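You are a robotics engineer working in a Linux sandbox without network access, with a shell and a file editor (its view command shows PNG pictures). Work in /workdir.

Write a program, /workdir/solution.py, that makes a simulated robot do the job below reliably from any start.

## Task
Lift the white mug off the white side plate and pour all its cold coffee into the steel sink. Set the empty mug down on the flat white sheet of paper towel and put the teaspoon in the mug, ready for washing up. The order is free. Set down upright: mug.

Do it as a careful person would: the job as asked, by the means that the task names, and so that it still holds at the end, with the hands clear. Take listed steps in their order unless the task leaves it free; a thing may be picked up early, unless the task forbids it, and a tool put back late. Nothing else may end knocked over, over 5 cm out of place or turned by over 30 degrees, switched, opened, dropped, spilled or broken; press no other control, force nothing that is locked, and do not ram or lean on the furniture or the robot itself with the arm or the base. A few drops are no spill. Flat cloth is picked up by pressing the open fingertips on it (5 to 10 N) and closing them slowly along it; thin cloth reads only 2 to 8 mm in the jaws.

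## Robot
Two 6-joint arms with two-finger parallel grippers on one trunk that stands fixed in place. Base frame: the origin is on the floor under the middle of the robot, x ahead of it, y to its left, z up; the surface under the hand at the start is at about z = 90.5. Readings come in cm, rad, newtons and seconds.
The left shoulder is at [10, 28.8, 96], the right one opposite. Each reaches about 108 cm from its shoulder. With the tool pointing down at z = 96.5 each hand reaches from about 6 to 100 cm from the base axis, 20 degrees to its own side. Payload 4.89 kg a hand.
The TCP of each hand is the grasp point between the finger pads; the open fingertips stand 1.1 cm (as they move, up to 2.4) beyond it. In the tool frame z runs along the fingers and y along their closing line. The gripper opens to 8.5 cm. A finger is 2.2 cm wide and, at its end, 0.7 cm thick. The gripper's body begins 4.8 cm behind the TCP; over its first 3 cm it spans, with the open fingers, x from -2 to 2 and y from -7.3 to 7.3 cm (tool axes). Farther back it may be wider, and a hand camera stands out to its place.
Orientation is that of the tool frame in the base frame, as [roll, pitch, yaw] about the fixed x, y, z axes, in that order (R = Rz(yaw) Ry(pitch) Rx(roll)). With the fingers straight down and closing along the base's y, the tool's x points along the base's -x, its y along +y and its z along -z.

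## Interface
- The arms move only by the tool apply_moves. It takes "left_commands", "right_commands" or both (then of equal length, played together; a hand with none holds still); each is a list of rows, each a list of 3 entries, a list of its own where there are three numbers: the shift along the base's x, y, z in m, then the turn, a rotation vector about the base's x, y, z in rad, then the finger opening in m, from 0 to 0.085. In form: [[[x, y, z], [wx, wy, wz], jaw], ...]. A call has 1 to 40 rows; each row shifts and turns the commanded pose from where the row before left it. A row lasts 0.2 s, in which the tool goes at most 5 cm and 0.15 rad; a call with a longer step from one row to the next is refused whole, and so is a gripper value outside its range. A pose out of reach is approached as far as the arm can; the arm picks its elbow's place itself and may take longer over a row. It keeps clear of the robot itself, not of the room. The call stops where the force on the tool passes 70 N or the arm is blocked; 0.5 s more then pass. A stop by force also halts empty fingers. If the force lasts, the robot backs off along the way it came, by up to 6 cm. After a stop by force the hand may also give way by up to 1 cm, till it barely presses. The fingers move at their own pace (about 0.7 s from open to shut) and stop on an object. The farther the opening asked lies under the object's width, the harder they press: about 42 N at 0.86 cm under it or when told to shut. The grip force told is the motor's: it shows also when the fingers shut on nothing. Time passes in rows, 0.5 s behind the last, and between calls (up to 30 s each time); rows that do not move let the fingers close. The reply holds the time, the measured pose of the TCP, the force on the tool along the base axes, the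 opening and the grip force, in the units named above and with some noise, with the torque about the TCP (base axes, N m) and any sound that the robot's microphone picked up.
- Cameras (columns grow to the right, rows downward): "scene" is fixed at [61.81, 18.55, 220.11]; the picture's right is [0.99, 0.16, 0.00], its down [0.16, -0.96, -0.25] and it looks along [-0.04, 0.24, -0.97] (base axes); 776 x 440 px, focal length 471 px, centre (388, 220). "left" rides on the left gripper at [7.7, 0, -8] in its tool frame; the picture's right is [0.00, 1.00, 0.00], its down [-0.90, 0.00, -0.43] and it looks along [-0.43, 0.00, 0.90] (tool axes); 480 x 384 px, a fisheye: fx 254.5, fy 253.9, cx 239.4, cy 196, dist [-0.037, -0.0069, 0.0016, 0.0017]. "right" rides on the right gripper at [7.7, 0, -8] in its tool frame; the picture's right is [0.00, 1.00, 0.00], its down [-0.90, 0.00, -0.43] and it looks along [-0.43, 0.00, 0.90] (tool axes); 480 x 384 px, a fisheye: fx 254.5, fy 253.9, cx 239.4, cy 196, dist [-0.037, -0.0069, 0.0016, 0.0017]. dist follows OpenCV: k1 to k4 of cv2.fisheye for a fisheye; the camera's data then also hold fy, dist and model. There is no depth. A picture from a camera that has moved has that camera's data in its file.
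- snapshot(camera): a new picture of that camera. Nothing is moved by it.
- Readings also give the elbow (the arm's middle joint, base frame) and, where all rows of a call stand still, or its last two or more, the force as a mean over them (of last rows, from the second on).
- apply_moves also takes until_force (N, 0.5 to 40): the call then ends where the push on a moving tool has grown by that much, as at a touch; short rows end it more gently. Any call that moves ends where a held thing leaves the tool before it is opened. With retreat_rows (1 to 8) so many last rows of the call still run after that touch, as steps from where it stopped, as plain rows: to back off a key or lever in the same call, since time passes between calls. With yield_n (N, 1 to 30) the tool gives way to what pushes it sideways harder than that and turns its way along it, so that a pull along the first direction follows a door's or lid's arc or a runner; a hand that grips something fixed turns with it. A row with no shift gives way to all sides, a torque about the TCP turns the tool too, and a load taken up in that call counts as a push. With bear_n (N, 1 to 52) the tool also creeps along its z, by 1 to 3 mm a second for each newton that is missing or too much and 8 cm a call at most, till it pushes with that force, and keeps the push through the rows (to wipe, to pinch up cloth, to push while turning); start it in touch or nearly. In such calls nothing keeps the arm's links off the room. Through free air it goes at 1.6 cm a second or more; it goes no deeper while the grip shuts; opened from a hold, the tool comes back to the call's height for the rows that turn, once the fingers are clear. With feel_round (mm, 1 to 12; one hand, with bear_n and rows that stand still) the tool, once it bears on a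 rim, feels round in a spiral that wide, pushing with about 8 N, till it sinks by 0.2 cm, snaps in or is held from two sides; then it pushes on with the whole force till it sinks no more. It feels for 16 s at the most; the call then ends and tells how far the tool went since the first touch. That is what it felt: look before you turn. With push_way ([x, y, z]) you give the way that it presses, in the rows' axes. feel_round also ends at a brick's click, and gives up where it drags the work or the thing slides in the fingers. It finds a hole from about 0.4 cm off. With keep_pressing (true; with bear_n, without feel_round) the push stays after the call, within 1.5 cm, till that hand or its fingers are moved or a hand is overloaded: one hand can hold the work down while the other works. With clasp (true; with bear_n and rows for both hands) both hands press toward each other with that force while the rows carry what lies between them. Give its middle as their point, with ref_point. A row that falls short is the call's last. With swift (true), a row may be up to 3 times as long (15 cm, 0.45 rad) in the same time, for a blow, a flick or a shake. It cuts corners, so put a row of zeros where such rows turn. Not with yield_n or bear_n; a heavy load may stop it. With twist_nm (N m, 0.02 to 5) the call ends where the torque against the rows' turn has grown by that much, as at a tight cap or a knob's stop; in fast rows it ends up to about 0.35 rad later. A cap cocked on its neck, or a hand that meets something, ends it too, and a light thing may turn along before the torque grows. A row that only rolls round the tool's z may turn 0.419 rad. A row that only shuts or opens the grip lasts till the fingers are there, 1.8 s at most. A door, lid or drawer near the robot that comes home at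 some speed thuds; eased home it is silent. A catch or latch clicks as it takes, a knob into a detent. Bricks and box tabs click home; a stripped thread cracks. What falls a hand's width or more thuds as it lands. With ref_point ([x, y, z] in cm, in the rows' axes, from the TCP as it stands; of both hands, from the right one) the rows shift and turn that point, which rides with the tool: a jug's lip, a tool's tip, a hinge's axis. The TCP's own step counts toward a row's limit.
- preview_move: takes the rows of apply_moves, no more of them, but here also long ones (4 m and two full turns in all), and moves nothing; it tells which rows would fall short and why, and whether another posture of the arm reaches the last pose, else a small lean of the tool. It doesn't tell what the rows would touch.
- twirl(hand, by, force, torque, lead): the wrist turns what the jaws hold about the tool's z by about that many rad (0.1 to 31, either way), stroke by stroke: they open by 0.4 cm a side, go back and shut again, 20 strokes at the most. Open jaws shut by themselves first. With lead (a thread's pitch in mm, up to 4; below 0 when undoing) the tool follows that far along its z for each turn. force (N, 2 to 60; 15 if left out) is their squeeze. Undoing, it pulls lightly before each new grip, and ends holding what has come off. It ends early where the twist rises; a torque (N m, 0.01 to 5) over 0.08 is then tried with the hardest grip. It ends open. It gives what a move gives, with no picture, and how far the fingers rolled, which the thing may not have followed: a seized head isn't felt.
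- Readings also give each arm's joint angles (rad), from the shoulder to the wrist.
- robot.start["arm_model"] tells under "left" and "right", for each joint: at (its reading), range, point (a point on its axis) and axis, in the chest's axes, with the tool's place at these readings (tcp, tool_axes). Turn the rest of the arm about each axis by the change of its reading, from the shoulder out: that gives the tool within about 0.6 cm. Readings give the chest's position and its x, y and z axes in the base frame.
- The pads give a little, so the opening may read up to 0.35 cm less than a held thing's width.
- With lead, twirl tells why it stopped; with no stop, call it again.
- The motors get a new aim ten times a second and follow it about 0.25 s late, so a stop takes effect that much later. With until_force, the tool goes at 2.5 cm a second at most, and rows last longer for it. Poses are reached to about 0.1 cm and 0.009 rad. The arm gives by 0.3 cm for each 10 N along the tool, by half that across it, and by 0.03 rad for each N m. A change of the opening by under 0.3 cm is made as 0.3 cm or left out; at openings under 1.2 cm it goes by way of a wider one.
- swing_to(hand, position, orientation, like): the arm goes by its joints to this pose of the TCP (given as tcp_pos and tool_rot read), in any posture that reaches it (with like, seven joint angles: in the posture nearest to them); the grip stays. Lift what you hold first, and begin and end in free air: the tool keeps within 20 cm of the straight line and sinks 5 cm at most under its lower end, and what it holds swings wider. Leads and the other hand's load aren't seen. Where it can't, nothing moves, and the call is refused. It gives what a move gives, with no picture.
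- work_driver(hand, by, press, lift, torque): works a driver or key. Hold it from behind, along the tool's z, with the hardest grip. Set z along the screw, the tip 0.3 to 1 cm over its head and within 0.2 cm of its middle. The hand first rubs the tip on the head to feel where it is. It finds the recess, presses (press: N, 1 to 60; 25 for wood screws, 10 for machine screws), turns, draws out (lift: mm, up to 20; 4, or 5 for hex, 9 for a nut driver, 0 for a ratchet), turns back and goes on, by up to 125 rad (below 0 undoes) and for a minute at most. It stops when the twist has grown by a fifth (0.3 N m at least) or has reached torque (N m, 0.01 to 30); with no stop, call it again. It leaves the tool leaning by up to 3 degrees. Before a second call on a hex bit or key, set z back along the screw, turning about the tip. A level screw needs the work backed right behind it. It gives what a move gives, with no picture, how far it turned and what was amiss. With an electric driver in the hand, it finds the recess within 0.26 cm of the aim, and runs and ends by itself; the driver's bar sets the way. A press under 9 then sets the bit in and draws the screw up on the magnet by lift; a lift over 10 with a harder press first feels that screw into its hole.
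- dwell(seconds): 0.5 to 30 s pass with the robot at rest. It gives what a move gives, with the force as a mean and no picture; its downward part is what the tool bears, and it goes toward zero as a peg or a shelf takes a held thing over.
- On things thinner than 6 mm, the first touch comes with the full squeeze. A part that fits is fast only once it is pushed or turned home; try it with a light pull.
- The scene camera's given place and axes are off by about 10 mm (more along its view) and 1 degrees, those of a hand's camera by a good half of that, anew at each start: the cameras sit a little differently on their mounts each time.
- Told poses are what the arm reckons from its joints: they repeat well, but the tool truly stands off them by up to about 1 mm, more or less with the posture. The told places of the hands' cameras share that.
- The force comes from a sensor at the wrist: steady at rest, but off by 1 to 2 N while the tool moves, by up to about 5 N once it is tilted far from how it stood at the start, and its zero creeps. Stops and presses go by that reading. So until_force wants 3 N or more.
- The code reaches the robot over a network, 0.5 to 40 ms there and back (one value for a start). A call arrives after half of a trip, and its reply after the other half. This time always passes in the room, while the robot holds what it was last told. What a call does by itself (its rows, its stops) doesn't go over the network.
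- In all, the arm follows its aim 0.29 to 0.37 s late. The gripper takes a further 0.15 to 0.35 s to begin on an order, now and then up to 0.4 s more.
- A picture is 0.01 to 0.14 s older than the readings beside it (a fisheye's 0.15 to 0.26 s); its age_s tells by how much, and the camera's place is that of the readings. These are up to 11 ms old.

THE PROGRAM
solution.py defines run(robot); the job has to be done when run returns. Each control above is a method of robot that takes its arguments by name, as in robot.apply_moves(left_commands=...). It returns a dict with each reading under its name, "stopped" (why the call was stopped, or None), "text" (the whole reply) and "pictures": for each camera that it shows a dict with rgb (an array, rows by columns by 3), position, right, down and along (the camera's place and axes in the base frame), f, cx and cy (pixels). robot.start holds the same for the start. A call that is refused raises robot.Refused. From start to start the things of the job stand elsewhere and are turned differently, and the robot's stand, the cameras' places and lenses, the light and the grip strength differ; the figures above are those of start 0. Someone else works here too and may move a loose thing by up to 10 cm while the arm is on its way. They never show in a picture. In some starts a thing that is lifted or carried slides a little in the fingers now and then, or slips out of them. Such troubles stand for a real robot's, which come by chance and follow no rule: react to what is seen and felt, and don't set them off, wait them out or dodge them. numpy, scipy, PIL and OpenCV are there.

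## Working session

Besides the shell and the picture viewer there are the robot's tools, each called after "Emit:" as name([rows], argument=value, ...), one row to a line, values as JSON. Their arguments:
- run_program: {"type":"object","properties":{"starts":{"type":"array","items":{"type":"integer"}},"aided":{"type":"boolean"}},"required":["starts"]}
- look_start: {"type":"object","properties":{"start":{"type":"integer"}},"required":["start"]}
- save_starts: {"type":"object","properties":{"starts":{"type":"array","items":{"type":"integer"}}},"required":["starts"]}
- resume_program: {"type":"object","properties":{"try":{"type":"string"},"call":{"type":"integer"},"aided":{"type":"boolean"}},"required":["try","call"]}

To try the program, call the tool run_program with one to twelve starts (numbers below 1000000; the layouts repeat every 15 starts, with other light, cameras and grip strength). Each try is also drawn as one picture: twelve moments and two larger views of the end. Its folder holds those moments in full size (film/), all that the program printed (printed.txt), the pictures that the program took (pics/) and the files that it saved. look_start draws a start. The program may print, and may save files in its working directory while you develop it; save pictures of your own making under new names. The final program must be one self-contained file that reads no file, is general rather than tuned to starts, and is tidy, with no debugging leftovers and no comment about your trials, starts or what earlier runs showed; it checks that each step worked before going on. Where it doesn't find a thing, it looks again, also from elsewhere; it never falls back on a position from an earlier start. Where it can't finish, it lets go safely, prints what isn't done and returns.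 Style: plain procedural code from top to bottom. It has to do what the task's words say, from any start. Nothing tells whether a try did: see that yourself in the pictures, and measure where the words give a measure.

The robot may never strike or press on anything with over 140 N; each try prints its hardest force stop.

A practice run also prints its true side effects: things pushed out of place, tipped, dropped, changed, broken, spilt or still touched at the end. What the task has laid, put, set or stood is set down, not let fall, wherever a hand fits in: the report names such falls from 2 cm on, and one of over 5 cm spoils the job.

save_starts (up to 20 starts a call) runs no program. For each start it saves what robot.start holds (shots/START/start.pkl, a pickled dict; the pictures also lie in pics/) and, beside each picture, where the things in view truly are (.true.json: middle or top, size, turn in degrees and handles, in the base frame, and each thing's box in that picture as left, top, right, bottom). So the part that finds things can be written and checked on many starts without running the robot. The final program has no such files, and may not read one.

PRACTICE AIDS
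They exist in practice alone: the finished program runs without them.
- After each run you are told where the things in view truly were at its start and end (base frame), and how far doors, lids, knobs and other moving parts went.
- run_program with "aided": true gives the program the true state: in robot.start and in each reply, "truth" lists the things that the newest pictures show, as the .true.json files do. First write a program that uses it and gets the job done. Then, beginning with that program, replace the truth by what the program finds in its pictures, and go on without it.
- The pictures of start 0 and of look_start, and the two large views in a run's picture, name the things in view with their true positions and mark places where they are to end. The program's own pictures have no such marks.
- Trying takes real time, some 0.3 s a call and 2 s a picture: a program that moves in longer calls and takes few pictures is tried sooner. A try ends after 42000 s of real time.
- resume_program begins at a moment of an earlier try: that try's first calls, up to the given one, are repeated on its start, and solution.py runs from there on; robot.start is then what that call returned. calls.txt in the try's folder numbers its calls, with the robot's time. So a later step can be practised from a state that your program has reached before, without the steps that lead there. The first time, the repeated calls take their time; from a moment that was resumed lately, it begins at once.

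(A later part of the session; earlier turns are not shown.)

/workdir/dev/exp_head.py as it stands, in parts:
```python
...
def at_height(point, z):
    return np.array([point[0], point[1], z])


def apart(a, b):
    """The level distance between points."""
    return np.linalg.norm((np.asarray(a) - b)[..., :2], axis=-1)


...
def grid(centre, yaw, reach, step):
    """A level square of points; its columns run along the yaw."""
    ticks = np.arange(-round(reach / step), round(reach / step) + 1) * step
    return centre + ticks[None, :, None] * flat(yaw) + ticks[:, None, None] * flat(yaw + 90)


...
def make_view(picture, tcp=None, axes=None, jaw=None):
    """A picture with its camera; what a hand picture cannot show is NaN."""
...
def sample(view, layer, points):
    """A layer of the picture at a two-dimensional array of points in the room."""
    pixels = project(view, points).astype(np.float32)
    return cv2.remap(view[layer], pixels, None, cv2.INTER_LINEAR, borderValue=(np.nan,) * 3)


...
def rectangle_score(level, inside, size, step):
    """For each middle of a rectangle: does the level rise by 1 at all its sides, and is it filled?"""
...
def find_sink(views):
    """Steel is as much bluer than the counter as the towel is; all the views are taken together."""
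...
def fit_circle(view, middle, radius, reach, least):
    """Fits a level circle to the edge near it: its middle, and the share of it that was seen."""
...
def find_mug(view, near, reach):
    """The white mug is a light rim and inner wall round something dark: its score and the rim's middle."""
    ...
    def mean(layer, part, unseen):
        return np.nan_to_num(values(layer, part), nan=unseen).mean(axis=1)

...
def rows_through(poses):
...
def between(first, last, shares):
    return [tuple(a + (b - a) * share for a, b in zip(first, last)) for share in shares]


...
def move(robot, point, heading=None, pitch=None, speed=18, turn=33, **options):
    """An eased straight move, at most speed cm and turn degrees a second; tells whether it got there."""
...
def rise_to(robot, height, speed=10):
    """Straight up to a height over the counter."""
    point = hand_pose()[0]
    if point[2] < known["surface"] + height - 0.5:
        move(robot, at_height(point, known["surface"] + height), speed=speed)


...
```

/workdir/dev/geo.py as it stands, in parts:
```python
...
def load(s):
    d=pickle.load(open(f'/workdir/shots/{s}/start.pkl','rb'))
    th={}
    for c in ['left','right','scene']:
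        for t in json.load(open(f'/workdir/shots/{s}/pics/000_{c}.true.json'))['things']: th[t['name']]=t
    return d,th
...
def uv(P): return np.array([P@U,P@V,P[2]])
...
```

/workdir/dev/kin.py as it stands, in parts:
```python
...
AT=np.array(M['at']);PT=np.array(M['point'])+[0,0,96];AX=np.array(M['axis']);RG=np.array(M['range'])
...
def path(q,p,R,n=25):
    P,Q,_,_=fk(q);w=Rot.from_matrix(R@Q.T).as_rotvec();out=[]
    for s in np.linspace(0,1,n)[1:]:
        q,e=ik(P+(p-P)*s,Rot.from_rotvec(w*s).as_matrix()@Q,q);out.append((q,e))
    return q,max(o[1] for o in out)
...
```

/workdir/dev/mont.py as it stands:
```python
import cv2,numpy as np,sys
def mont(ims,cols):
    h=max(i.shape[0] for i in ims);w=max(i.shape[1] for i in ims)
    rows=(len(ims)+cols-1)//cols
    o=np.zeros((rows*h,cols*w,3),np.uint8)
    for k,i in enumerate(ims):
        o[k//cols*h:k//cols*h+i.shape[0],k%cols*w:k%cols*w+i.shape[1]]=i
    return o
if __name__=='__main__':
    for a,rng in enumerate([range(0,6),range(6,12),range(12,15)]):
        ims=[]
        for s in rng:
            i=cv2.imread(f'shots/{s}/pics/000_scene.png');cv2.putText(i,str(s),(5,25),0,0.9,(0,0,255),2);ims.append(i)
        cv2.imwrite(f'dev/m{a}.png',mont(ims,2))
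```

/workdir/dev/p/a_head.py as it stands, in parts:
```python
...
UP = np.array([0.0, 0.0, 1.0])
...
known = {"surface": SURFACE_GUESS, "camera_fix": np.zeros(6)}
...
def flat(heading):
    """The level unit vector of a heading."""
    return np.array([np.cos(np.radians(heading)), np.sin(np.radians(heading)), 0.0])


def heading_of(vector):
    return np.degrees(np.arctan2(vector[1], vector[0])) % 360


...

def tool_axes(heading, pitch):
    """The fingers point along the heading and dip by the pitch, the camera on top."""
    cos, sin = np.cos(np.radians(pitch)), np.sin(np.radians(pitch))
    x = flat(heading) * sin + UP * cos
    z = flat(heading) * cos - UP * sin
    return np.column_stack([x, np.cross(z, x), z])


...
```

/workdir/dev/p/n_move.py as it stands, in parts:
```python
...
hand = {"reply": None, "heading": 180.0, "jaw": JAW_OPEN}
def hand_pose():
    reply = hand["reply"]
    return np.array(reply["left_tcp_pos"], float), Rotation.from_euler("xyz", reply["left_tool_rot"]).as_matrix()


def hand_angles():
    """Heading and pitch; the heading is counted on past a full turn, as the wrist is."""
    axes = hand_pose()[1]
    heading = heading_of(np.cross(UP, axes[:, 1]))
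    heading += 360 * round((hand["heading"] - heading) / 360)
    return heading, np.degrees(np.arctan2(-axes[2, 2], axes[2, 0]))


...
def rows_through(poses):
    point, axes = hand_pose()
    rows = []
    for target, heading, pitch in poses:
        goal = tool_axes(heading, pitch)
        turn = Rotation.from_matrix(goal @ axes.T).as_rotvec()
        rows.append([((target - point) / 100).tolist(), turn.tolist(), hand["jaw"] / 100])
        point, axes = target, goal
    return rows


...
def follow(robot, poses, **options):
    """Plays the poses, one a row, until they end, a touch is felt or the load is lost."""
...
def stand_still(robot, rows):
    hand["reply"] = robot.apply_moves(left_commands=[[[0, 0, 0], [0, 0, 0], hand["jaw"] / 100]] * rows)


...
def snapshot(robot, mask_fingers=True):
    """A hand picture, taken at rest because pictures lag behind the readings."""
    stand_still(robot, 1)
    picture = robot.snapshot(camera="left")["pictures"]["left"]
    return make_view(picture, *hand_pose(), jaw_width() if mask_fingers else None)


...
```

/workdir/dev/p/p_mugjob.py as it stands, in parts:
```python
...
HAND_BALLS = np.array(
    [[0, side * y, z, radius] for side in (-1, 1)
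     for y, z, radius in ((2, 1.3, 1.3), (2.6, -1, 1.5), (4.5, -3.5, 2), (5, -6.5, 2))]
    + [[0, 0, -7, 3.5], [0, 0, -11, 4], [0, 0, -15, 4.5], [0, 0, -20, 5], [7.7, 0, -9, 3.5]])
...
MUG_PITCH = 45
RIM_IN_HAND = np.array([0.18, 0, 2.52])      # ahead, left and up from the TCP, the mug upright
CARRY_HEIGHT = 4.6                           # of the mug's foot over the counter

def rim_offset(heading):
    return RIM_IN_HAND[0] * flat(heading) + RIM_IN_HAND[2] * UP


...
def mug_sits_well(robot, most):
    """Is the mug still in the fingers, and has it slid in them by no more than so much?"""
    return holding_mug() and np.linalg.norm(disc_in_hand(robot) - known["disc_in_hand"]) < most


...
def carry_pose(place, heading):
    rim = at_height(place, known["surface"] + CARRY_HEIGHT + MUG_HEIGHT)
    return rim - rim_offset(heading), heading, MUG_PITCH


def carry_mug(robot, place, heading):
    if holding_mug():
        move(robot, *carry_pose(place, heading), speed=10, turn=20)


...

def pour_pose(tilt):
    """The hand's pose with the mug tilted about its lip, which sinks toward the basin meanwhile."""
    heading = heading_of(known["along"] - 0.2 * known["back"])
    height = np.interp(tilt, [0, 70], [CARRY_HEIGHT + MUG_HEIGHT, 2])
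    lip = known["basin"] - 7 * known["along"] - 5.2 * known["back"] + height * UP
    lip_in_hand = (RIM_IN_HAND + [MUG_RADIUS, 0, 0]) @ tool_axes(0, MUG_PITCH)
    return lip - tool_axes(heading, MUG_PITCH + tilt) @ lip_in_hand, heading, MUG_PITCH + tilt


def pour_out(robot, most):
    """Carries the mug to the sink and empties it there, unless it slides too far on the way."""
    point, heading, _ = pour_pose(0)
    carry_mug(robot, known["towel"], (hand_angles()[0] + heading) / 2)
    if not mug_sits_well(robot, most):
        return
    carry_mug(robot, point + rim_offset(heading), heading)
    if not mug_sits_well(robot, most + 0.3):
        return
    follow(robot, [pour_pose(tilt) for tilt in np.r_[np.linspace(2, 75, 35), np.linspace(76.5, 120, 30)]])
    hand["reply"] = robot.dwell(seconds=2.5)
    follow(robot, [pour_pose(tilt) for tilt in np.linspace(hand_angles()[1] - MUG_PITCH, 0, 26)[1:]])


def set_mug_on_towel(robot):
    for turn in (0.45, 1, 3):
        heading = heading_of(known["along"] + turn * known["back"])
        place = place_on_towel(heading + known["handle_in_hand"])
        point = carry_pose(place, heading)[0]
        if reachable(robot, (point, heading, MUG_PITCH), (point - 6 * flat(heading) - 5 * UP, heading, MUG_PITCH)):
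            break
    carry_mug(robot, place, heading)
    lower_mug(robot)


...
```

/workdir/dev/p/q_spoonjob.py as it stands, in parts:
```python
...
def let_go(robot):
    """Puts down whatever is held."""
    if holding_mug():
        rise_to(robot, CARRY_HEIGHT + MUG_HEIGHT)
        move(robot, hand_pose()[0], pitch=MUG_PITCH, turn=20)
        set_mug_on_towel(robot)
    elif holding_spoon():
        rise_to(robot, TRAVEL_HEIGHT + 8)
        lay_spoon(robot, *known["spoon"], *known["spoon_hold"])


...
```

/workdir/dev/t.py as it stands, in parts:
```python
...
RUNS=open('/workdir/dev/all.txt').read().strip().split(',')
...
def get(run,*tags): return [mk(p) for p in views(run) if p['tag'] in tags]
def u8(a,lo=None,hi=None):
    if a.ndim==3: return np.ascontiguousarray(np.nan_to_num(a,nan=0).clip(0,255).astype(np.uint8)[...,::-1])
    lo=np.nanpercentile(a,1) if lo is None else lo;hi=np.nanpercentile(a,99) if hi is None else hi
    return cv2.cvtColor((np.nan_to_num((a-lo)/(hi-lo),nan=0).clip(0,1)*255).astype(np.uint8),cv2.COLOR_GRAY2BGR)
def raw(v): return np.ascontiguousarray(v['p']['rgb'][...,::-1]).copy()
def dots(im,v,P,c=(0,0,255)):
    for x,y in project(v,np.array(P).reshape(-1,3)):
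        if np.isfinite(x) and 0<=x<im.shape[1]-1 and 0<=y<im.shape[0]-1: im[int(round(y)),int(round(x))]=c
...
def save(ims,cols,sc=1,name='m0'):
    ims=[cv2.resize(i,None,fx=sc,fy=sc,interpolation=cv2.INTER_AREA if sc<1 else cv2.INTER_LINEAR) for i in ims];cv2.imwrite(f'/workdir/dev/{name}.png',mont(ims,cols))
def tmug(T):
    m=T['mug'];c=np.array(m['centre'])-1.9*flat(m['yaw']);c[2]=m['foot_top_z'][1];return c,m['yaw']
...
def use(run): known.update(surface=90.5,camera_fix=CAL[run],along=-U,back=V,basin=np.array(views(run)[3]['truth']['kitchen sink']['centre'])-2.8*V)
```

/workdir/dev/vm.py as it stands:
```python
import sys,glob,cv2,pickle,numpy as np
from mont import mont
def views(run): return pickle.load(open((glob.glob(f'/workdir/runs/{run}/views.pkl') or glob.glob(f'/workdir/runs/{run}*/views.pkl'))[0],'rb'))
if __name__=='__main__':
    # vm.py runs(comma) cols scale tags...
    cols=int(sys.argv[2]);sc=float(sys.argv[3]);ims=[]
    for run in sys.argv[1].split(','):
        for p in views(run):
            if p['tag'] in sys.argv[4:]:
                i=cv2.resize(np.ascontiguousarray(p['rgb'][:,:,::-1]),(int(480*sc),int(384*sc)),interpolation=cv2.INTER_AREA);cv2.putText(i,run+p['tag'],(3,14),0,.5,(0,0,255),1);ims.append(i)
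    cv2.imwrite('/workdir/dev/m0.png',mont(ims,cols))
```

```bash
cd /workdir/dev; python - <<'E'
s=open('p/a_head.py').read()
s=s.replace('''def tool_axes(heading, pitch):
    """The fingers point along the heading and dip by the pitch, the camera on top."""''','''def tool_axes(heading, pitch, roll=0):
    """The fingers point along the heading and dip by the pitch, the camera on top; then all rolls to the right."""''')
s=s.replace('''    return np.column_stack([x, np.cross(z, x), z])
''','''    return Rotation.from_rotvec(flat(heading) * roll, degrees=True).as_matrix() @ np.column_stack([x, np.cross(z, x), z])
''')
open('p/a_head.py','w').write(s)
s=open('p/n_move.py').read()
s=s.replace('''    for target, heading, pitch in poses:
        goal = tool_axes(heading, pitch)''','''    for target, *angles in poses:
        goal = tool_axes(*angles)''')
open('p/n_move.py','w').write(s)
s=open('p/p_mugjob.py').read()
i=s.index('def pour_pose');j=s.index('def set_mug_on_towel')
s=s[:i]+'''def pour_pose(tilt):
    """The hand's pose with the mug rolled about its lip, which sinks toward the basin meanwhile.

    Tilted sideways, the mug lies on the lower finger instead of hanging from the fingertips."""
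    heading = heading_of(known["along"] + 0.45 * known["back"])
    height = np.interp(tilt, [0, 60], [CARRY_HEIGHT + MUG_HEIGHT, 4])
    lip = known["basin"] - 12 * known["along"] - 4 * known["back"] + height * UP
    lip_in_hand = (RIM_IN_HAND + [0, -MUG_RADIUS, 0]) @ tool_axes(0, MUG_PITCH)
    return lip - tool_axes(heading, MUG_PITCH, tilt) @ lip_in_hand, heading, MUG_PITCH, tilt


def right_mug(robot):
    """Rolls the hand back from pouring."""
    tilt = np.degrees(np.arccos(np.clip(UP @ hand_pose()[1] @ tool_axes(0, MUG_PITCH).T @ UP, -1, 1)))
    if tilt > 3:
        follow(robot, [pour_pose(back) for back in np.linspace(tilt, 0, int(tilt / 4) + 2)[1:]])


def pour_out(robot, most):
    """Carries the mug to the sink and empties it there, unless it slides too far on the way."""
    point, heading = pour_pose(0)[:2]
    carry_mug(robot, known["towel"], (hand_angles()[0] + heading) / 2)
    if not mug_sits_well(robot, most):
        return
    carry_mug(robot, point + rim_offset(heading), heading)
    if not mug_sits_well(robot, most + 0.3):
        return
    follow(robot, [pour_pose(tilt) for tilt in np.r_[np.linspace(2, 56, 22), np.linspace(57.5, 112, 37)]])
    hand["reply"] = robot.dwell(seconds=2.5)
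    right_mug(robot)


'''+s[j:]
open('p/p_mugjob.py','w').write(s)
E
cat > k3.py <<'E'
import kin
from kin import fk,ik,path,show,AT,xy,uv,U,V
import glob
for f in sorted(glob.glob('/workdir/dev/p/*.py')): exec(open(f).read())
np.set_printoptions(linewidth=200,suppress=True)
for sh in (-5,5):
  known.update(along=-U,back=V,basin=np.array([45.3,82.1,90.5])-2.8*V+sh*U)
  q=AT.copy()
  q,e=path(q,np.array([55,30,118.]),tool_axes(110,90))
  q,e=path(q,np.array([70.7,38.9,103]),tool_axes(70,45))
  for t in (0,30,60,90,112):
    P,*a=pour_pose(t);A=tool_axes(*a);q,e=path(q,P,A);show(f'{sh} {t}',q,e)
    B=P+HAND_BALLS[:,:3]@A.T;low=B[:,2]-HAND_BALLS[:,3];k=np.argmin(low)
    foot=P+A@((RIM_IN_HAND-[0,0,10.5])@tool_axes(0,45))
    print('      tcp',uv(P).round(1),'lowest ball',uv(B[k]).round(),low[k].round(1),'last',uv(B[-2]).round(),'foot',uv(foot).round())
E
python k3.py
cat p/[a-p]_*.py > ../solution.py; cat >> ../solution.py <<'E'

def run(robot):
    known.update(surface=90.48, basin=np.array([41.8,85.6,90.48])-2.8*flat(45), along=flat(135), back=flat(45))
    hand.update(reply=robot.start, heading=100.0, jaw=0)
    hand['reply']=robot.dwell(seconds=0.5)
    def show(tag):
        R=hand['reply'];P,A=hand_pose()
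        r=robot.snapshot(camera='left')
        m=[t for t in r['truth'] if t.get('name')=='mug']
        print(tag,R['time_s'],R['left_tcp_pos'],'w',R['left_gripper_width'],(R['stopped'] or '')[:40],[((A.T@(np.array(t['centre'])-P)).round(1).tolist(),t.get('tilt')) for t in m][:1])
    point, heading = pour_pose(0)[:2]
    carry_mug(robot, point + rim_offset(heading), heading);show('s')
    T=np.r_[np.linspace(2, 56, 22), np.linspace(57.5, 112, 37)]
    for a,b in ((0,27),(27,33),(33,39),(39,46),(46,59)):
        follow(robot,[pour_pose(t) for t in T[a:b]]);show(T[b-1].round())
    hand["reply"] = robot.dwell(seconds=2.5);show('dw')
    right_mug(robot);stand_still(robot,1);show('up')
    known['towel']=np.array([67.2,42.4,90.5]);carry_mug(robot,known['towel'],heading);show('tw')
E
```

```text
-5 0 err 0.00 [ -35.   -2.  124.  135.  133. -109.]  w1 [-19.  65. 118.] w2 [ -7.  63. 118.] fl [-11.  76. 113.] cam [-20.  80. 114.]
      tcp [-20.5  79.7 103.1] lowest ball [-22.  78. 102.] 100.9 last [ -8.  74. 117.] foot [-21.  80.  95.]
-5 30 err 0.00 [ -33.    9.  112.  103.  140. -106.]  w1 [-16.  73. 118.] w2 [ -4.  70. 118.] fl [-10.  79. 109.] cam [-18.  84. 109.]
      tcp [-20.8  79.   99.8] lowest ball [-21.  81.  98.] 96.7 last [ -5.  80. 112.] foot [-23.  75.  93.]
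-5 60 err 0.00 [-31.  25.  98.  70. 144. -99.]  w1 [-13.  83. 113.] w2 [ -0.  80. 113.] fl [ -8.  83. 102.] cam [-16.  88. 102.]
      tcp [-20.6  79.4  96.6] lowest ball [-16.  82.  94.] 92.0 last [ -3.  85. 104.] foot [-24.  73.  93.]
-5 90 err 0.00 [-31.  40.  81.  31. 145. -90.]  w1 [-10.  93. 108.] w2 [  3.  89. 108.] fl [-7. 86. 98.] cam [-15.  91.  98.]
      tcp [-19.9  80.9  98.4] lowest ball [-14.  83.  93.] 91.4 last [-1. 88. 98.] foot [-23.  74.  98.]
-5 112 err 0.00 [-30.  51.  72.   6. 144. -84.]  w1 [ -8.  97. 102.] w2 [  4.  94. 102.] fl [-6. 87. 95.] cam [-15.  92.  95.]
      tcp [-19.2  82.4  99.1] lowest ball [-1. 89. 94.] 88.8 last [-1. 89. 94.] foot [-22.  76. 102.]
5 0 err 0.00 [-22.   4. 114. 120. 135. -92.]  w1 [-10.  68. 120.] w2 [  1.  63. 120.] fl [ -1.  76. 113.] cam [-10.  80. 114.]
      tcp [-10.5  79.7 103.1] lowest ball [-12.  78. 102.] 100.9 last [  2.  74. 117.] foot [-11.  80.  95.]
5 30 err 0.00 [-22.  16. 101.  88. 136. -92.]  w1 [ -7.  77. 119.] w2 [  5.  72. 119.] fl [  0.  79. 109.] cam [ -8.  84. 109.]
      tcp [-10.8  79.   99.8] lowest ball [-11.  81.  98.] 96.7 last [  5.  80. 112.] foot [-13.  75.  93.]
5 60 err 0.00 [-22.  32.  86.  59. 136. -91.]  w1 [ -3.  86. 114.] w2 [  9.  81. 114.] fl [  2.  83. 102.] cam [ -6.  88. 102.]
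      tcp [-10.6  79.4  96.6] lowest ball [-6. 82. 94.] 92.0 last [  7.  85. 104.] foot [-14.  73.  93.]
5 90 err 0.00 [-22.  46.  69.  26. 136. -90.]  w1 [  1.  94. 108.] w2 [ 13.  89. 108.] fl [ 3. 86. 98.] cam [-5. 91. 98.]
      tcp [-9.9 80.9 98.4] lowest ball [-4. 83. 93.] 91.4 last [ 9. 88. 98.] foot [-13.  74.  98.]
5 112 err 0.00 [-22.  56.  61.   4. 136. -89.]  w1 [  3.  98. 102.] w2 [ 14.  93. 102.] fl [ 4. 87. 95.] cam [-5. 92. 95.]
      tcp [-9.2 82.4 99.1] lowest ball [ 9. 89. 94.] 88.8 last [ 9. 89. 94.] foot [-12.  76. 102.]
```

Emit:
resume_program(try="runs/012_start17", call=39, aided=true)

```text
start 17: the program ran to its end; ended at 96 s after 20 calls; force stops 0; side effects: mug is still touched; picture: runs/017_start17/film.png
truly, at the start (base frame, cm): mug middle [82.1, 22.7, 96.4], turned -135.0 degrees; kitchen sink middle [41.8, 85.6, 70.8], turned -45.0 degrees; paper towel middle [67.2, 42.4, 90.5], its own corners [[65.3, 55.7, 90.5], [53.9, 40.6, 90.5], [69.0, 29.1, 90.5], [80.5, 44.3, 90.5]], 100% lying open; teaspoon middle [52.3, 42.6, 91.2], turned 21.0 degrees
truly, at the end (base frame, cm): mug middle [67.8, 40.9, 100.3], turned -69.0 degrees; kitchen sink middle [41.8, 85.6, 70.8], turned -45.0 degrees; paper towel middle [67.2, 42.4, 90.5], its own corners [[65.3, 55.7, 90.5], [53.9, 40.6, 90.5], [69.0, 29.1, 90.5], [80.5, 44.3, 90.5]], 100% lying open; teaspoon middle [52.3, 42.6, 91.2], turned 21.0 degrees; side plate middle [83.4, 24.1, 91.5], turned -135.0 degrees; tumbler middle [75.6, 67.2, 96.3], turned -135.0 degrees; mug middle [95.4, 43.2, 95.8], turned -45.0 degrees; paper towel stand middle [88.5, 63.1, 108.8], turned -135.0 degrees; paper towel roll middle [88.5, 63.1, 105.7], turned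 -135.0 degrees; sweetener box middle [105.4, 34.7, 94.0], turned -105.0 degrees
truly, parts that move: dispenser spigot lever turns from 0 (shut) to 50 (open) degrees: 0 at the start, 0 to 0 on the way, 0 at the end; pod coffee maker lid turns from 0 (shut) to 80 (open) degrees: -0 at the start, -0 to -0 on the way, -0 at the end; kitchen sink faucet lever turns from 0 (shut) to 28 (open) degrees: -0 at the start, -0 to -0 on the way, -0 at the end
s 65.1 [41.88, 70.75, 103.13] w 7.71  [([-3.1, 0.0, 0.7], 0)]
64.0 71.2 [41.77, 70.75, 96.78] w 7.71  [([-3.1, 0.0, 0.7], 63)]
73.0 73.0 [42.26, 70.85, 97.49] w 7.71  [([-3.1, 0.1, 0.7], 73)]
82.0 74.8 [42.63, 71.01, 97.96] w 7.71  [([-3.1, 0.1, 0.7], 81)]
92.0 76.9 [43.34, 71.37, 98.51] w 7.68  [([-2.5, 0.1, 0.6], 92)]
112.0 80.1 [43.59, 71.36, 98.61] w 7.68  [([-2.6, 0.0, 0.5], 96)]
dw 83.1 [43.59, 71.36, 98.61] w 7.68  [([-2.6, 0.0, 0.5], 96)]
up 89.6 [41.86, 70.79, 103.08] w 7.68  [([-2.5, 0.1, 0.6], 3)]
tw 96.0 [67.31, 42.23, 103.02] w 7.71  [([-2.9, -0.0, 0.9], 4)]
```

```bash
cd /workdir/dev; python - <<'E'
import cv2,glob
from mont import mont
f=sorted(glob.glob('../runs/017_start17/pics/*left*.png'))[-9:]
ims=[cv2.resize(cv2.imread(k),None,fx=.75,fy=.75) for k in f[1:]]
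g=sorted(glob.glob('../runs/017_start17/film/*.png'));print(g)
ims+=[cv2.resize(cv2.imread(k),(360,288)) for k in g[-4:]]
cv2.imwrite('m0.png',mont(ims,4))
E
```

```text
['../runs/017_start17/film/00_0s.png', '../runs/017_start17/film/01_6s.png', '../runs/017_start17/film/02_23s.png', '../runs/017_start17/film/03_32s.png', '../runs/017_start17/film/04_37s.png', '../runs/017_start17/film/05_51s.png', '../runs/017_start17/film/06_57s.png', '../runs/017_start17/film/07_71s.png', '../runs/017_start17/film/08_77s.png', '../runs/017_start17/film/09_83s.png', '../runs/017_start17/film/10_96s.png', '../runs/017_start17/film/11_96s.png']
```

View /workdir/dev/m0.png

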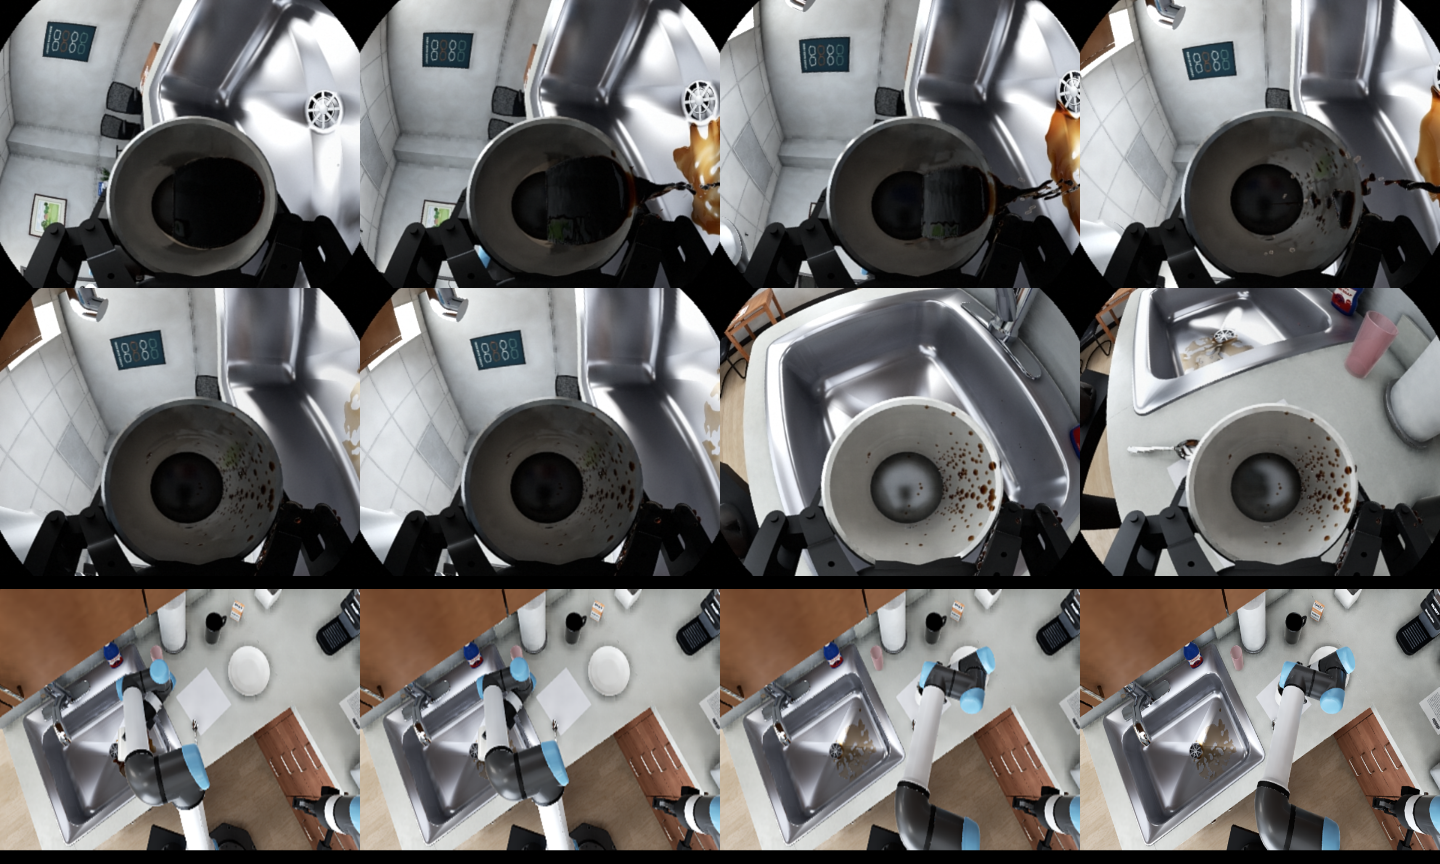

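```bash
cd /workdir/dev; cat p/[a-p]_*.py > ../solution.py; cat >> ../solution.py <<'E'

def run(robot):
    known.update(surface=90.48, basin=np.array([41.8,85.6,90.48])-2.8*flat(45), along=flat(135), back=flat(45))
    hand.update(reply=robot.start, heading=100.0, jaw=0)
    hand['reply']=robot.dwell(seconds=0.5)
    import re
    first=True
    for du in (-18,-8):
      for z in (99,103,107):
        out=[]
        for H in (80,95,110,125,140):
            P=at_height(known['basin']-(26+du-0)*known['along']*(-1)*(-1)-9*known['back'],z)
            now=(hand_pose()[0],*hand_angles(),0)
            poses=between(now,(P,H,45,0),(.25,.5,.75,1))+[(P,H,45,t) for t in range(20,124,4)]
            t=robot.preview_move(left_commands=rows_through(poses))['text']
            m=re.search(r'row (\d+)',t)
            if m and first: print(t[:400]);first=False
            out.append(f"H{H}:"+(str(20+4*(int(m.group(1))-5)) if m else 'ok'))
        print(du,z,*out)
E
```

```text
(no output)
```

Emit:
resume_program(try="runs/012_start17", call=39, aided=true)

```text
start 17: the program ran to its end; ended at 59 s after 31 calls; force stops 0; side effects: mug is still touched; picture: runs/018_start17/film.png
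truly, at the start (base frame, cm): mug middle [82.1, 22.7, 96.4], turned -135.0 degrees; kitchen sink middle [41.8, 85.6, 70.8], turned -45.0 degrees; paper towel middle [67.2, 42.4, 90.5], its own corners [[65.3, 55.7, 90.5], [53.9, 40.6, 90.5], [69.0, 29.1, 90.5], [80.5, 44.3, 90.5]], 100% lying open; teaspoon middle [52.3, 42.6, 91.2], turned 21.0 degrees
truly, at the end (base frame, cm): mug middle [67.5, 40.6, 100.4], turned -84.0 degrees; kitchen sink middle [41.8, 85.6, 70.8], turned -45.0 degrees; paper towel middle [67.2, 42.4, 90.5], its own corners [[65.3, 55.7, 90.5], [53.9, 40.6, 90.5], [69.0, 29.1, 90.5], [80.5, 44.3, 90.5]], 100% lying open; teaspoon middle [52.3, 42.6, 91.2], turned 21.0 degrees; side plate middle [83.4, 24.1, 91.5], turned -135.0 degrees; tumbler middle [75.6, 67.2, 96.3], turned -135.0 degrees; mug middle [95.4, 43.2, 95.8], turned -45.0 degrees; paper towel stand middle [88.5, 63.1, 108.8], turned -135.0 degrees; paper towel roll middle [88.5, 63.1, 105.7], turned -135.0 degrees; sweetener box middle [105.4, 34.7, 94.0], turned -105.0 degrees
left hand would fall short: row 18, 19, 20, 21, 22, 23, 24, 25, 26, 27, 28, 29, 30 (row 18: the arm would meet the robot's body; short by 0.0 cm and 0.105 rad; no clear posture reaches the last pose from here; it does with the tool turned by [0.192, 0.157, -0.087] rad about the base axes)
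-18 99 H80:72 H95:44 H110:100 H125:116 H140:ok
-18 103 H80:68 H95:44 H110:96 H125:112 H140:ok
-18 107 H80:68 H95:48 H110:92 H125:104 H140:116
-8 99 H80:44 H95:96 H110:108 H125:ok H140:ok
-8 103 H80:44 H95:92 H110:104 H125:120 H140:ok
-8 107 H80:44 H95:88 H110:100 H125:112 H140:116
```

```bash
cd /workdir/dev; python - <<'E'
s=open('p/p_mugjob.py').read()
i=s.index('def pour_pose');j=s.index('def set_mug_on_towel')
s=s[:i]+'''def mug_tilt():
    upright = tool_axes(0, MUG_PITCH)
    return np.degrees(np.arccos(np.clip(hand_pose()[1][2] @ upright[2], -1, 1)))


def tilt_mug(robot, tilt, turn):
    """Rolls the mug sideways at turn degrees a second; it so lies on the lower finger and cannot slide out."""
    now = mug_tilt()
    tilts = np.linspace(now, tilt, int(abs(tilt - now) / turn / 0.2) + 2)[1:]
    follow(robot, [(*known["pour_pose"], step) for step in tilts])


def pour_out(robot, most):
    """Carries the mug to the sink and empties it there, unless it slides too far on the way."""
    place = known["basin"] - 8 * known["along"] - 11 * known["back"]
    heading = heading_of(known["along"]) - 7
    carry_mug(robot, known["towel"], (hand_angles()[0] + heading) / 2)
    if not mug_sits_well(robot, most):
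        return
    carry_mug(robot, place, heading)
    if not mug_sits_well(robot, most + 0.3):
        return
    known["pour_pose"] = carry_pose(place, heading)
    tilt_mug(robot, 50, 14)
    tilt_mug(robot, POUR_TILT, 7)
    hand["reply"] = robot.dwell(seconds=3)
    tilt_mug(robot, 0, 20)


'''+s[j:]
s=s.replace('''CARRY_HEIGHT = 4.6 ''','''POUR_TILT = 104
CARRY_HEIGHT = 4.6 ''')
open('p/p_mugjob.py','w').write(s)
s=open('p/q_spoonjob.py').read()
s=s.replace('''        rise_to(robot, CARRY_HEIGHT + MUG_HEIGHT)
        move(robot, hand_pose()[0], pitch=MUG_PITCH, turn=20)
''','''        if mug_tilt() > 5:
            tilt_mug(robot, 0, 20)
        rise_to(robot, CARRY_HEIGHT + MUG_HEIGHT - RIM_IN_HAND[2])
''')
open('p/q_spoonjob.py','w').write(s)
E
cat > k3.py <<'E'
import kin
from kin import fk,ik,path,show,AT,xy,uv,U,V
import glob
for f in sorted(glob.glob('/workdir/dev/p/*.py')): exec(open(f).read())
np.set_printoptions(linewidth=200,suppress=True)
for sh in (-5,5):
  known.update(along=-U,back=V,basin=np.array([45.3,82.1,90.5])-2.8*V+sh*U)
  q=AT.copy()
  q,e=path(q,np.array([55,30,118.]),tool_axes(110,90))
  q,e=path(q,np.array([70.7,38.9,103]),tool_axes(70,45))
  P,h,p=carry_pose(known["basin"] - 8 * known["along"] - 11 * known["back"],128)
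  for t in (0,50,80,104):
    A=tool_axes(h,p,t);q,e=path(q,P,A);show(f'{sh} {t}',q,e)
    B=P+HAND_BALLS[:,:3]@A.T;low=B[:,2]-HAND_BALLS[:,3];k=np.argmin(low)
    foot=P+A@((RIM_IN_HAND-[0,0,10.5])@tool_axes(0,45))
    print('      tcp',uv(P).round(1),'lowest ball',uv(B[k]).round(),low[k].round(1),'foot',uv(foot).round())
E
python k3.py
cat > x1.py <<'E'
exec(open('t.py').read())
run=RUNS[0];use(run)
v=get(run,'start_scene')[0];im=raw(v)
ims=[]
for r in RUNS[:1]+RUNS[3:4]:
  use(r)
  for v in get(r,'sink'):
    im=raw(v)
    for u in (-40,-35,-30,-25,-20):
      dots(im,v,[U*u+V*k+[0,0,91] for k in np.arange(95,115,.5)])
    ims.append(im)
save(ims,2,1.3)
E
python x1.py
```

```text
-5 0 err 0.00 [-36.  -3. 120. 116. 135. -88.]  w1 [-20.  66. 120.] w2 [ -7.  64. 120.] fl [-13.  75. 113.] cam [-23.  76. 114.]
      tcp [-22.8  76.3 103.1] lowest ball [-24.  74. 102.] 100.9 foot [-23.  76.  95.]
-5 50 err 0.01 [-37.  18.  94.  61. 134. -89.]  w1 [-18.  83. 122.] w2 [ -5.  81. 122.] fl [-12.  83. 110.] cam [-22.  85. 110.]
      tcp [-22.8  76.3 103.1] lowest ball [-20.  81. 101.] 99.2 foot [-24.  70.  98.]
-5 80 err 0.00 [-37.  31.  83.  35. 134. -90.]  w1 [-17.  91. 116.] w2 [ -4.  89. 116.] fl [-12.  85. 105.] cam [-21.  87. 105.]
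      tcp [-22.8  76.3 103.1] lowest ball [-18.  81.  99.] 97.0 foot [-24.  68. 102.]
-5 104 err 0.00 [-37.  41.  79.  16. 134. -90.]  w1 [-16.  95. 109.] w2 [ -3.  93. 109.] fl [-12.  85. 101.] cam [-21.  87. 100.]
      tcp [-22.8  76.3 103.1] lowest ball [ -7.  88. 100.] 94.7 foot [-24.  69. 105.]
5 0 err 0.00 [-24.   3. 110. 101. 133. -71.]  w1 [-11.  70. 123.] w2 [  1.  65. 123.] fl [ -3.  75. 113.] cam [-13.  76. 114.]
      tcp [-12.8  76.3 103.1] lowest ball [-14.  74. 102.] 100.9 foot [-13.  76.  95.]
5 50 err 0.01 [-27.  24.  84.  53. 126. -81.]  w1 [ -8.  86. 122.] w2 [  4.  82. 122.] fl [ -2.  83. 110.] cam [-12.  85. 110.]
      tcp [-12.8  76.3 103.1] lowest ball [-10.  81. 101.] 99.2 foot [-14.  70.  98.]
5 80 err 0.00 [-28.  37.  74.  29. 125. -88.]  w1 [ -6.  93. 116.] w2 [  6.  89. 116.] fl [ -2.  85. 105.] cam [-11.  87. 105.]
      tcp [-12.8  76.3 103.1] lowest ball [-8. 81. 99.] 97.0 foot [-14.  68. 102.]
5 104 err 0.00 [-28.  46.  70.  14. 125. -93.]  w1 [ -5.  96. 109.] w2 [  7.  93. 109.] fl [ -2.  85. 101.] cam [-11.  87. 100.]
      tcp [-12.8  76.3 103.1] lowest ball [  3.  88. 100.] 94.7 foot [-14.  69. 105.]
```

View /workdir/dev/m0.png

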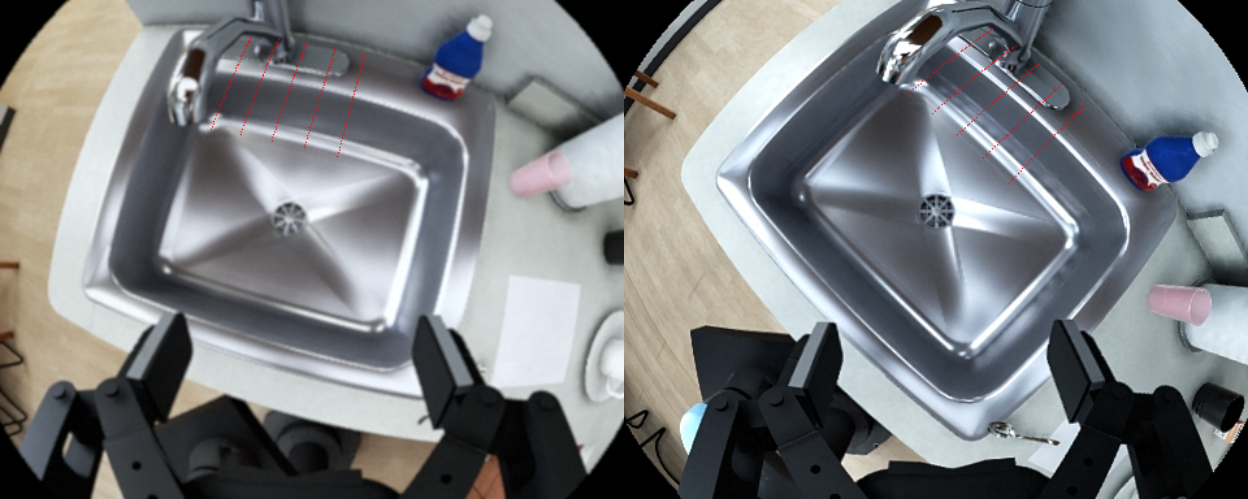

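```bash
cd /workdir/dev; cat >> t.py <<'E'
def ug(run,*tags):
    out=[]
    for p in pickle.load(open(f'/workdir/runs/{run}/views.pkl','rb')):
        if p['tag'] in tags:
            v=make_view(p,p['tcp'][0],p['tcp'][1],p['jaw']);v['p']=p;out.append(v)
    return out
def uk(v): known.update(v['p']['known'])
E
cat > x1.py <<'E'
exec(open('t.py').read())
vs=ug('012_start16','p1','p2','p3','p4','p5');uk(vs[-1])
ims=[raw(vs[-1])]
pts=grid(np.array([50,70,90.5]),-45,55,.29)[::-1]
ims.append(u8(sample(vs[-1],'blue',pts)));ims.append(u8(sample(vs[-1],'lines',pts),0,1))
for v in ug('012_start21','p22','p33','p34'):
    uk(v);im=raw(v)
    if v['p']['tag']=='p34': dots(im,v,[known['rim']+r*flat(h) for h in range(0,360,6) for r in (4.3,5.4)])
    ims.append(im)
save([cv2.resize(i,(480,384)) for i in ims],3,1)
E
python x1.py
```

```text
(no output)
```

View /workdir/dev/m0.png

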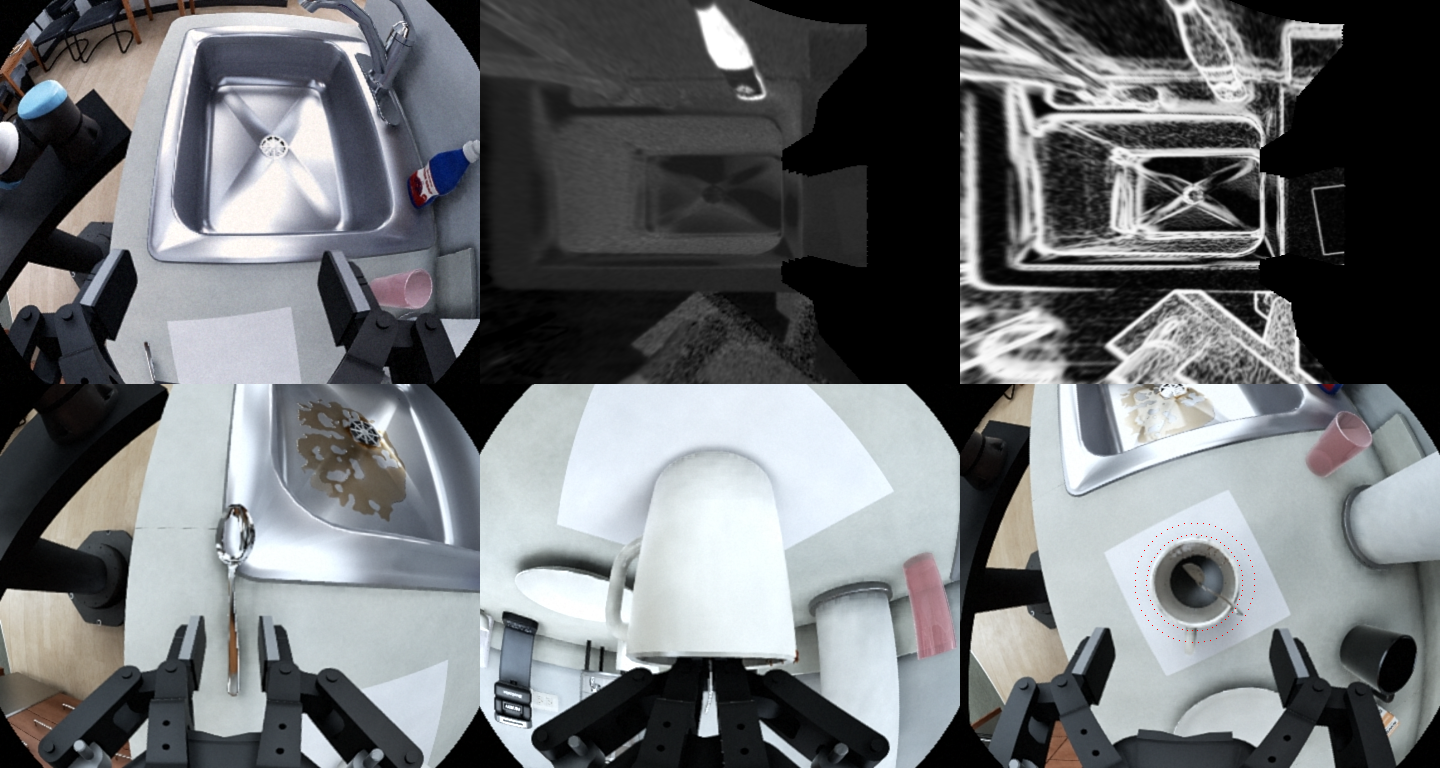

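```bash
cd /workdir/dev; cat > x1.py <<'E'
exec(open('t.py').read())
def bar2(view, middle, radii, headings):
    ways=np.array([flat(h) for h in headings])
    pts=middle+radii[:,None,None]*ways
    right,bar,left=(sample(view,'light',pts+s*np.cross(UP,ways)) for s in (-0.8,0,0.8))
    ridge=np.clip(np.nan_to_num(np.abs(bar-right)+np.abs(bar-left)-np.abs(right-left)),0,0.4)
    c=cv2.dilate(ridge,np.ones((1,7))).mean(axis=0)
    return c.max(),headings[c.argmax()]
def test(v,rim,h):
    a=bar2(v,rim,np.arange(4.3,5.2,.1),h+np.arange(25,336.))[0]
    b=bar2(v,rim,np.arange(2.4,3.3,.1),np.arange(0,360.))[0]
    ins=np.nanmean(sample(v,'lines',grid(rim-9.75*UP,0,1.9,.1)))
    return f"{a:.2f} {b:.2f} {ins:.2f}"
for run in RUNS:
    use(run);o=[]
    for v in get(run,'set0','end0'):
        m,h=tmug(v['p']['truth']);o.append(test(v,m,h))
    print(run[9:].ljust(2),' | '.join(o))
for run,tags in (('011_start15',('p29','p36')),('012_start19',('p14','p18','p25')),('012_start21',('p15','p19','p23','p34'))):
    o=[]
    for v in ug(run,*tags):
        uk(v);s,c=find_mug(v,known['mug_guesses'][0],5);c,_=fit_circle(v,c,RIM_RADIUS,.35,.02);o.append(test(v,c,known['handle']))
    print(run[9:],' | '.join(o))
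E
python x1.py
cat > x2.py <<'E'
exec(open('t.py').read())
def second(views,truth):
    fr=find_rectangle;keep={}
    def spy(maps,size,near,reach,step): keep['a']=(maps,size,near,reach,step);return fr(maps,size,near,reach,step)
    globals()['find_rectangle']=spy;s,c,y=find_sink(views);globals()['find_rectangle']=fr
    maps,size,near,reach,step=keep['a'];f=0
    for yaw in np.arange(0,180,4.):
        pts=grid(at_height(near,90.5),yaw,reach+max(size)/2+3,step);sc=rectangle_score(*maps(pts),size,step);sc[apart(pts,near)>reach]=np.nan
        if abs(yaw-135)<12: sc[apart(pts,c)<5]=np.nan
        f=max(f,np.nanmax(sc))
    return f"{s:.2f}/{f:.2f} {c@U:.1f} {c@V:.1f} {y:.0f}"
for run in ['011_start15']+['012_start%d'%k for k in range(16,24)]:
    vs=ug(run,'p1','p2','p3','p4','p5');uk(vs[-1])
    print(run[9:],second(vs,0),'|',second(vs[-1:]+vs[1:2],0))
E
python x2.py
```

```text
0  0.02 0.28 0.45 | 0.38 0.32 0.62
1  
2  0.04 0.17 0.40 | 0.40 0.37 0.69
3  0.10 0.32 0.57 | 0.40 0.36 0.58
4  0.03 0.30 0.47 | 0.40 0.35 0.64
5  0.12 0.33 0.51 | 0.40 0.39 0.50
6  0.06 0.29 0.49 | 0.40 0.38 0.58
7  0.06 0.32 0.53 | 0.40 0.33 0.61
8  0.01 0.20 0.54 | 0.40 0.34 0.66
9  0.02 0.26 0.45 | 0.40 0.31 0.71
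10 0.07 0.30 0.49 | 0.40 0.40 0.51
11 0.06 0.19 0.51 | 0.40 0.39 0.52
12 0.07 0.32 0.59 | 0.40 0.40 0.65
13 0.04 0.18 0.50 | 0.40 0.37 0.49
14 0.08 0.25 0.49 | 0.40 0.33 0.63
15 0.19 0.29 0.56 | 0.40 0.32 0.52
19 0.14 0.24 0.46 | 0.12 0.29 0.48 | 0.40 0.31 0.53
21 0.06 0.22 0.52 | 0.04 0.25 0.54 | 0.04 0.28 0.53 | 0.25 0.31 0.60
15 0.28/0.18 -26.2 90.2 134 | 0.33/0.19 -26.5 89.3 135
16 0.16/0.12 -25.6 89.5 135 | 0.15/0.11 -25.6 89.5 135
17 0.32/0.16 -31.3 89.6 135 | 0.31/0.17 -31.3 89.6 135
18 0.18/0.15 -25.5 89.5 135 | 0.15/0.13 -26.0 93.6 134
19 0.30/0.18 -21.0 89.5 134 | 0.25/0.17 -21.0 89.5 134
20 0.24/0.14 -31.0 89.5 134 | 0.26/0.15 -31.0 89.5 134
21 0.21/0.12 -26.4 89.6 135 | 0.15/0.12 -26.2 93.5 137
22 0.17/0.15 -25.3 88.1 133 | 0.20/0.17 -25.1 88.1 132
23 0.32/0.15 -26.5 89.5 135 | 0.35/0.15 -26.5 89.5 135
```

```bash
cd /workdir/dev; cat > x1.py <<'E'
exec(open('t.py').read())
def patch(v):
    uk(v);s,c=find_mug(v,known['mug_guesses'][0],5);c,_=fit_circle(v,c,RIM_RADIUS,.35,.02)
    pts=grid(c,0,5.5,.08);l=sample(v,'light',pts);return l,apart(pts,c)
ims=[]
for run,tags in (('011_start15',('p29','p36')),('012_start19',('p14','p18','p25')),('012_start21',('p15','p19','p23','p34'))):
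    P=[patch(v) for v in ug(run,*tags)];o=[]
    for (a,r),(b,_) in zip(P,P[1:]):
        d=np.abs(a-b);o.append(f"{np.mean(d[r<3.2]>.25):.3f} {np.mean(d[r<3.2]>.4):.3f}");ims.append(u8(d,0,.6))
    print(run[9:],' | '.join(o))
save(ims,6,1.5)
E
python x1.py
cat > x2.py <<'E'
exec(open('t.py').read())
def outline(size,ahead=0,part=.8):
    t=np.linspace(-part/2,part/2,25)
    return np.concatenate([np.c_[t*size[0],np.full(25,s*size[1]/2-ahead)] for s in(-1,1)]+[np.c_[np.full(25,s*size[0]/2),t*size[1]-ahead] for s in(-1,1)])
OUT=outline(SINK_SIZE);BAS=outline(BASIN_SIZE,BASIN_AHEAD,.7);CALM=outline(np.add(SINK_SIZE,4))
def scores(v,poses):
    al=np.array([flat(h) for h in poses[:,2]]);fr=np.stack([al,np.cross(al,UP)],1);m=np.c_[poses[:,:2],np.full(len(poses),known['surface']+.3)]
    f=lambda P:np.nan_to_num(sample(v,'lines',m[:,None]+P@fr),nan=.4).mean(1)
    return f(OUT),f(BAS),f(CALM)
for run in ['011_start15']+['012_start%d'%k for k in range(16,24)]:
    vs=ug(run,'p5');uk(vs[-1]);sh={2:-5,5:-5,4:5}.get(int(run[9:])%15,0)
    c=(-26+sh)*U+90.1*V
    poses=np.r_[c[:2],135]+np.mgrid[-8:8.1:.5,-8:8.1:.5,-8:8.1:1].reshape(3,-1).T
    a,b,d=scores(vs[0],poses);s=a+b-d;k=s.argmax();far=(apart(poses,poses[k])>3)|(abs(poses[:,2]-poses[k,2])>4)
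    print(run[9:],f"{s[k]:.2f} ({a[k]:.2f} {b[k]:.2f} {d[k]:.2f}) far {s[far].max():.2f}",poses[k]-np.r_[c[:2],135])
E
python x2.py
```

```text
15 0.354 0.215
19 0.285 0.098 | 0.128 0.054
21 0.097 0.037 | 0.036 0.000 | 0.199 0.119
15 1.08 (0.65 0.72 0.28) far 1.01 [0. 0. 0.]
16 1.11 (0.63 0.72 0.25) far 1.04 [0. 0. 1.]
17 1.09 (0.61 0.73 0.25) far 1.03 [0. 0. 0.]
18 1.01 (0.62 0.63 0.23) far 1.00 [3. 3. 0.]
19 1.07 (0.58 0.71 0.22) far 1.05 [ 0.5  0.  -1. ]
20 1.04 (0.57 0.67 0.20) far 1.04 [ 3.5  3.  -1. ]
21 1.01 (0.59 0.64 0.22) far 0.97 [3. 3. 0.]
22 0.63 (0.44 0.55 0.36) far 0.59 [-0.5 -2.5 -1. ]
23 1.08 (0.67 0.66 0.25) far 0.99 [0.  0.5 0. ]
```

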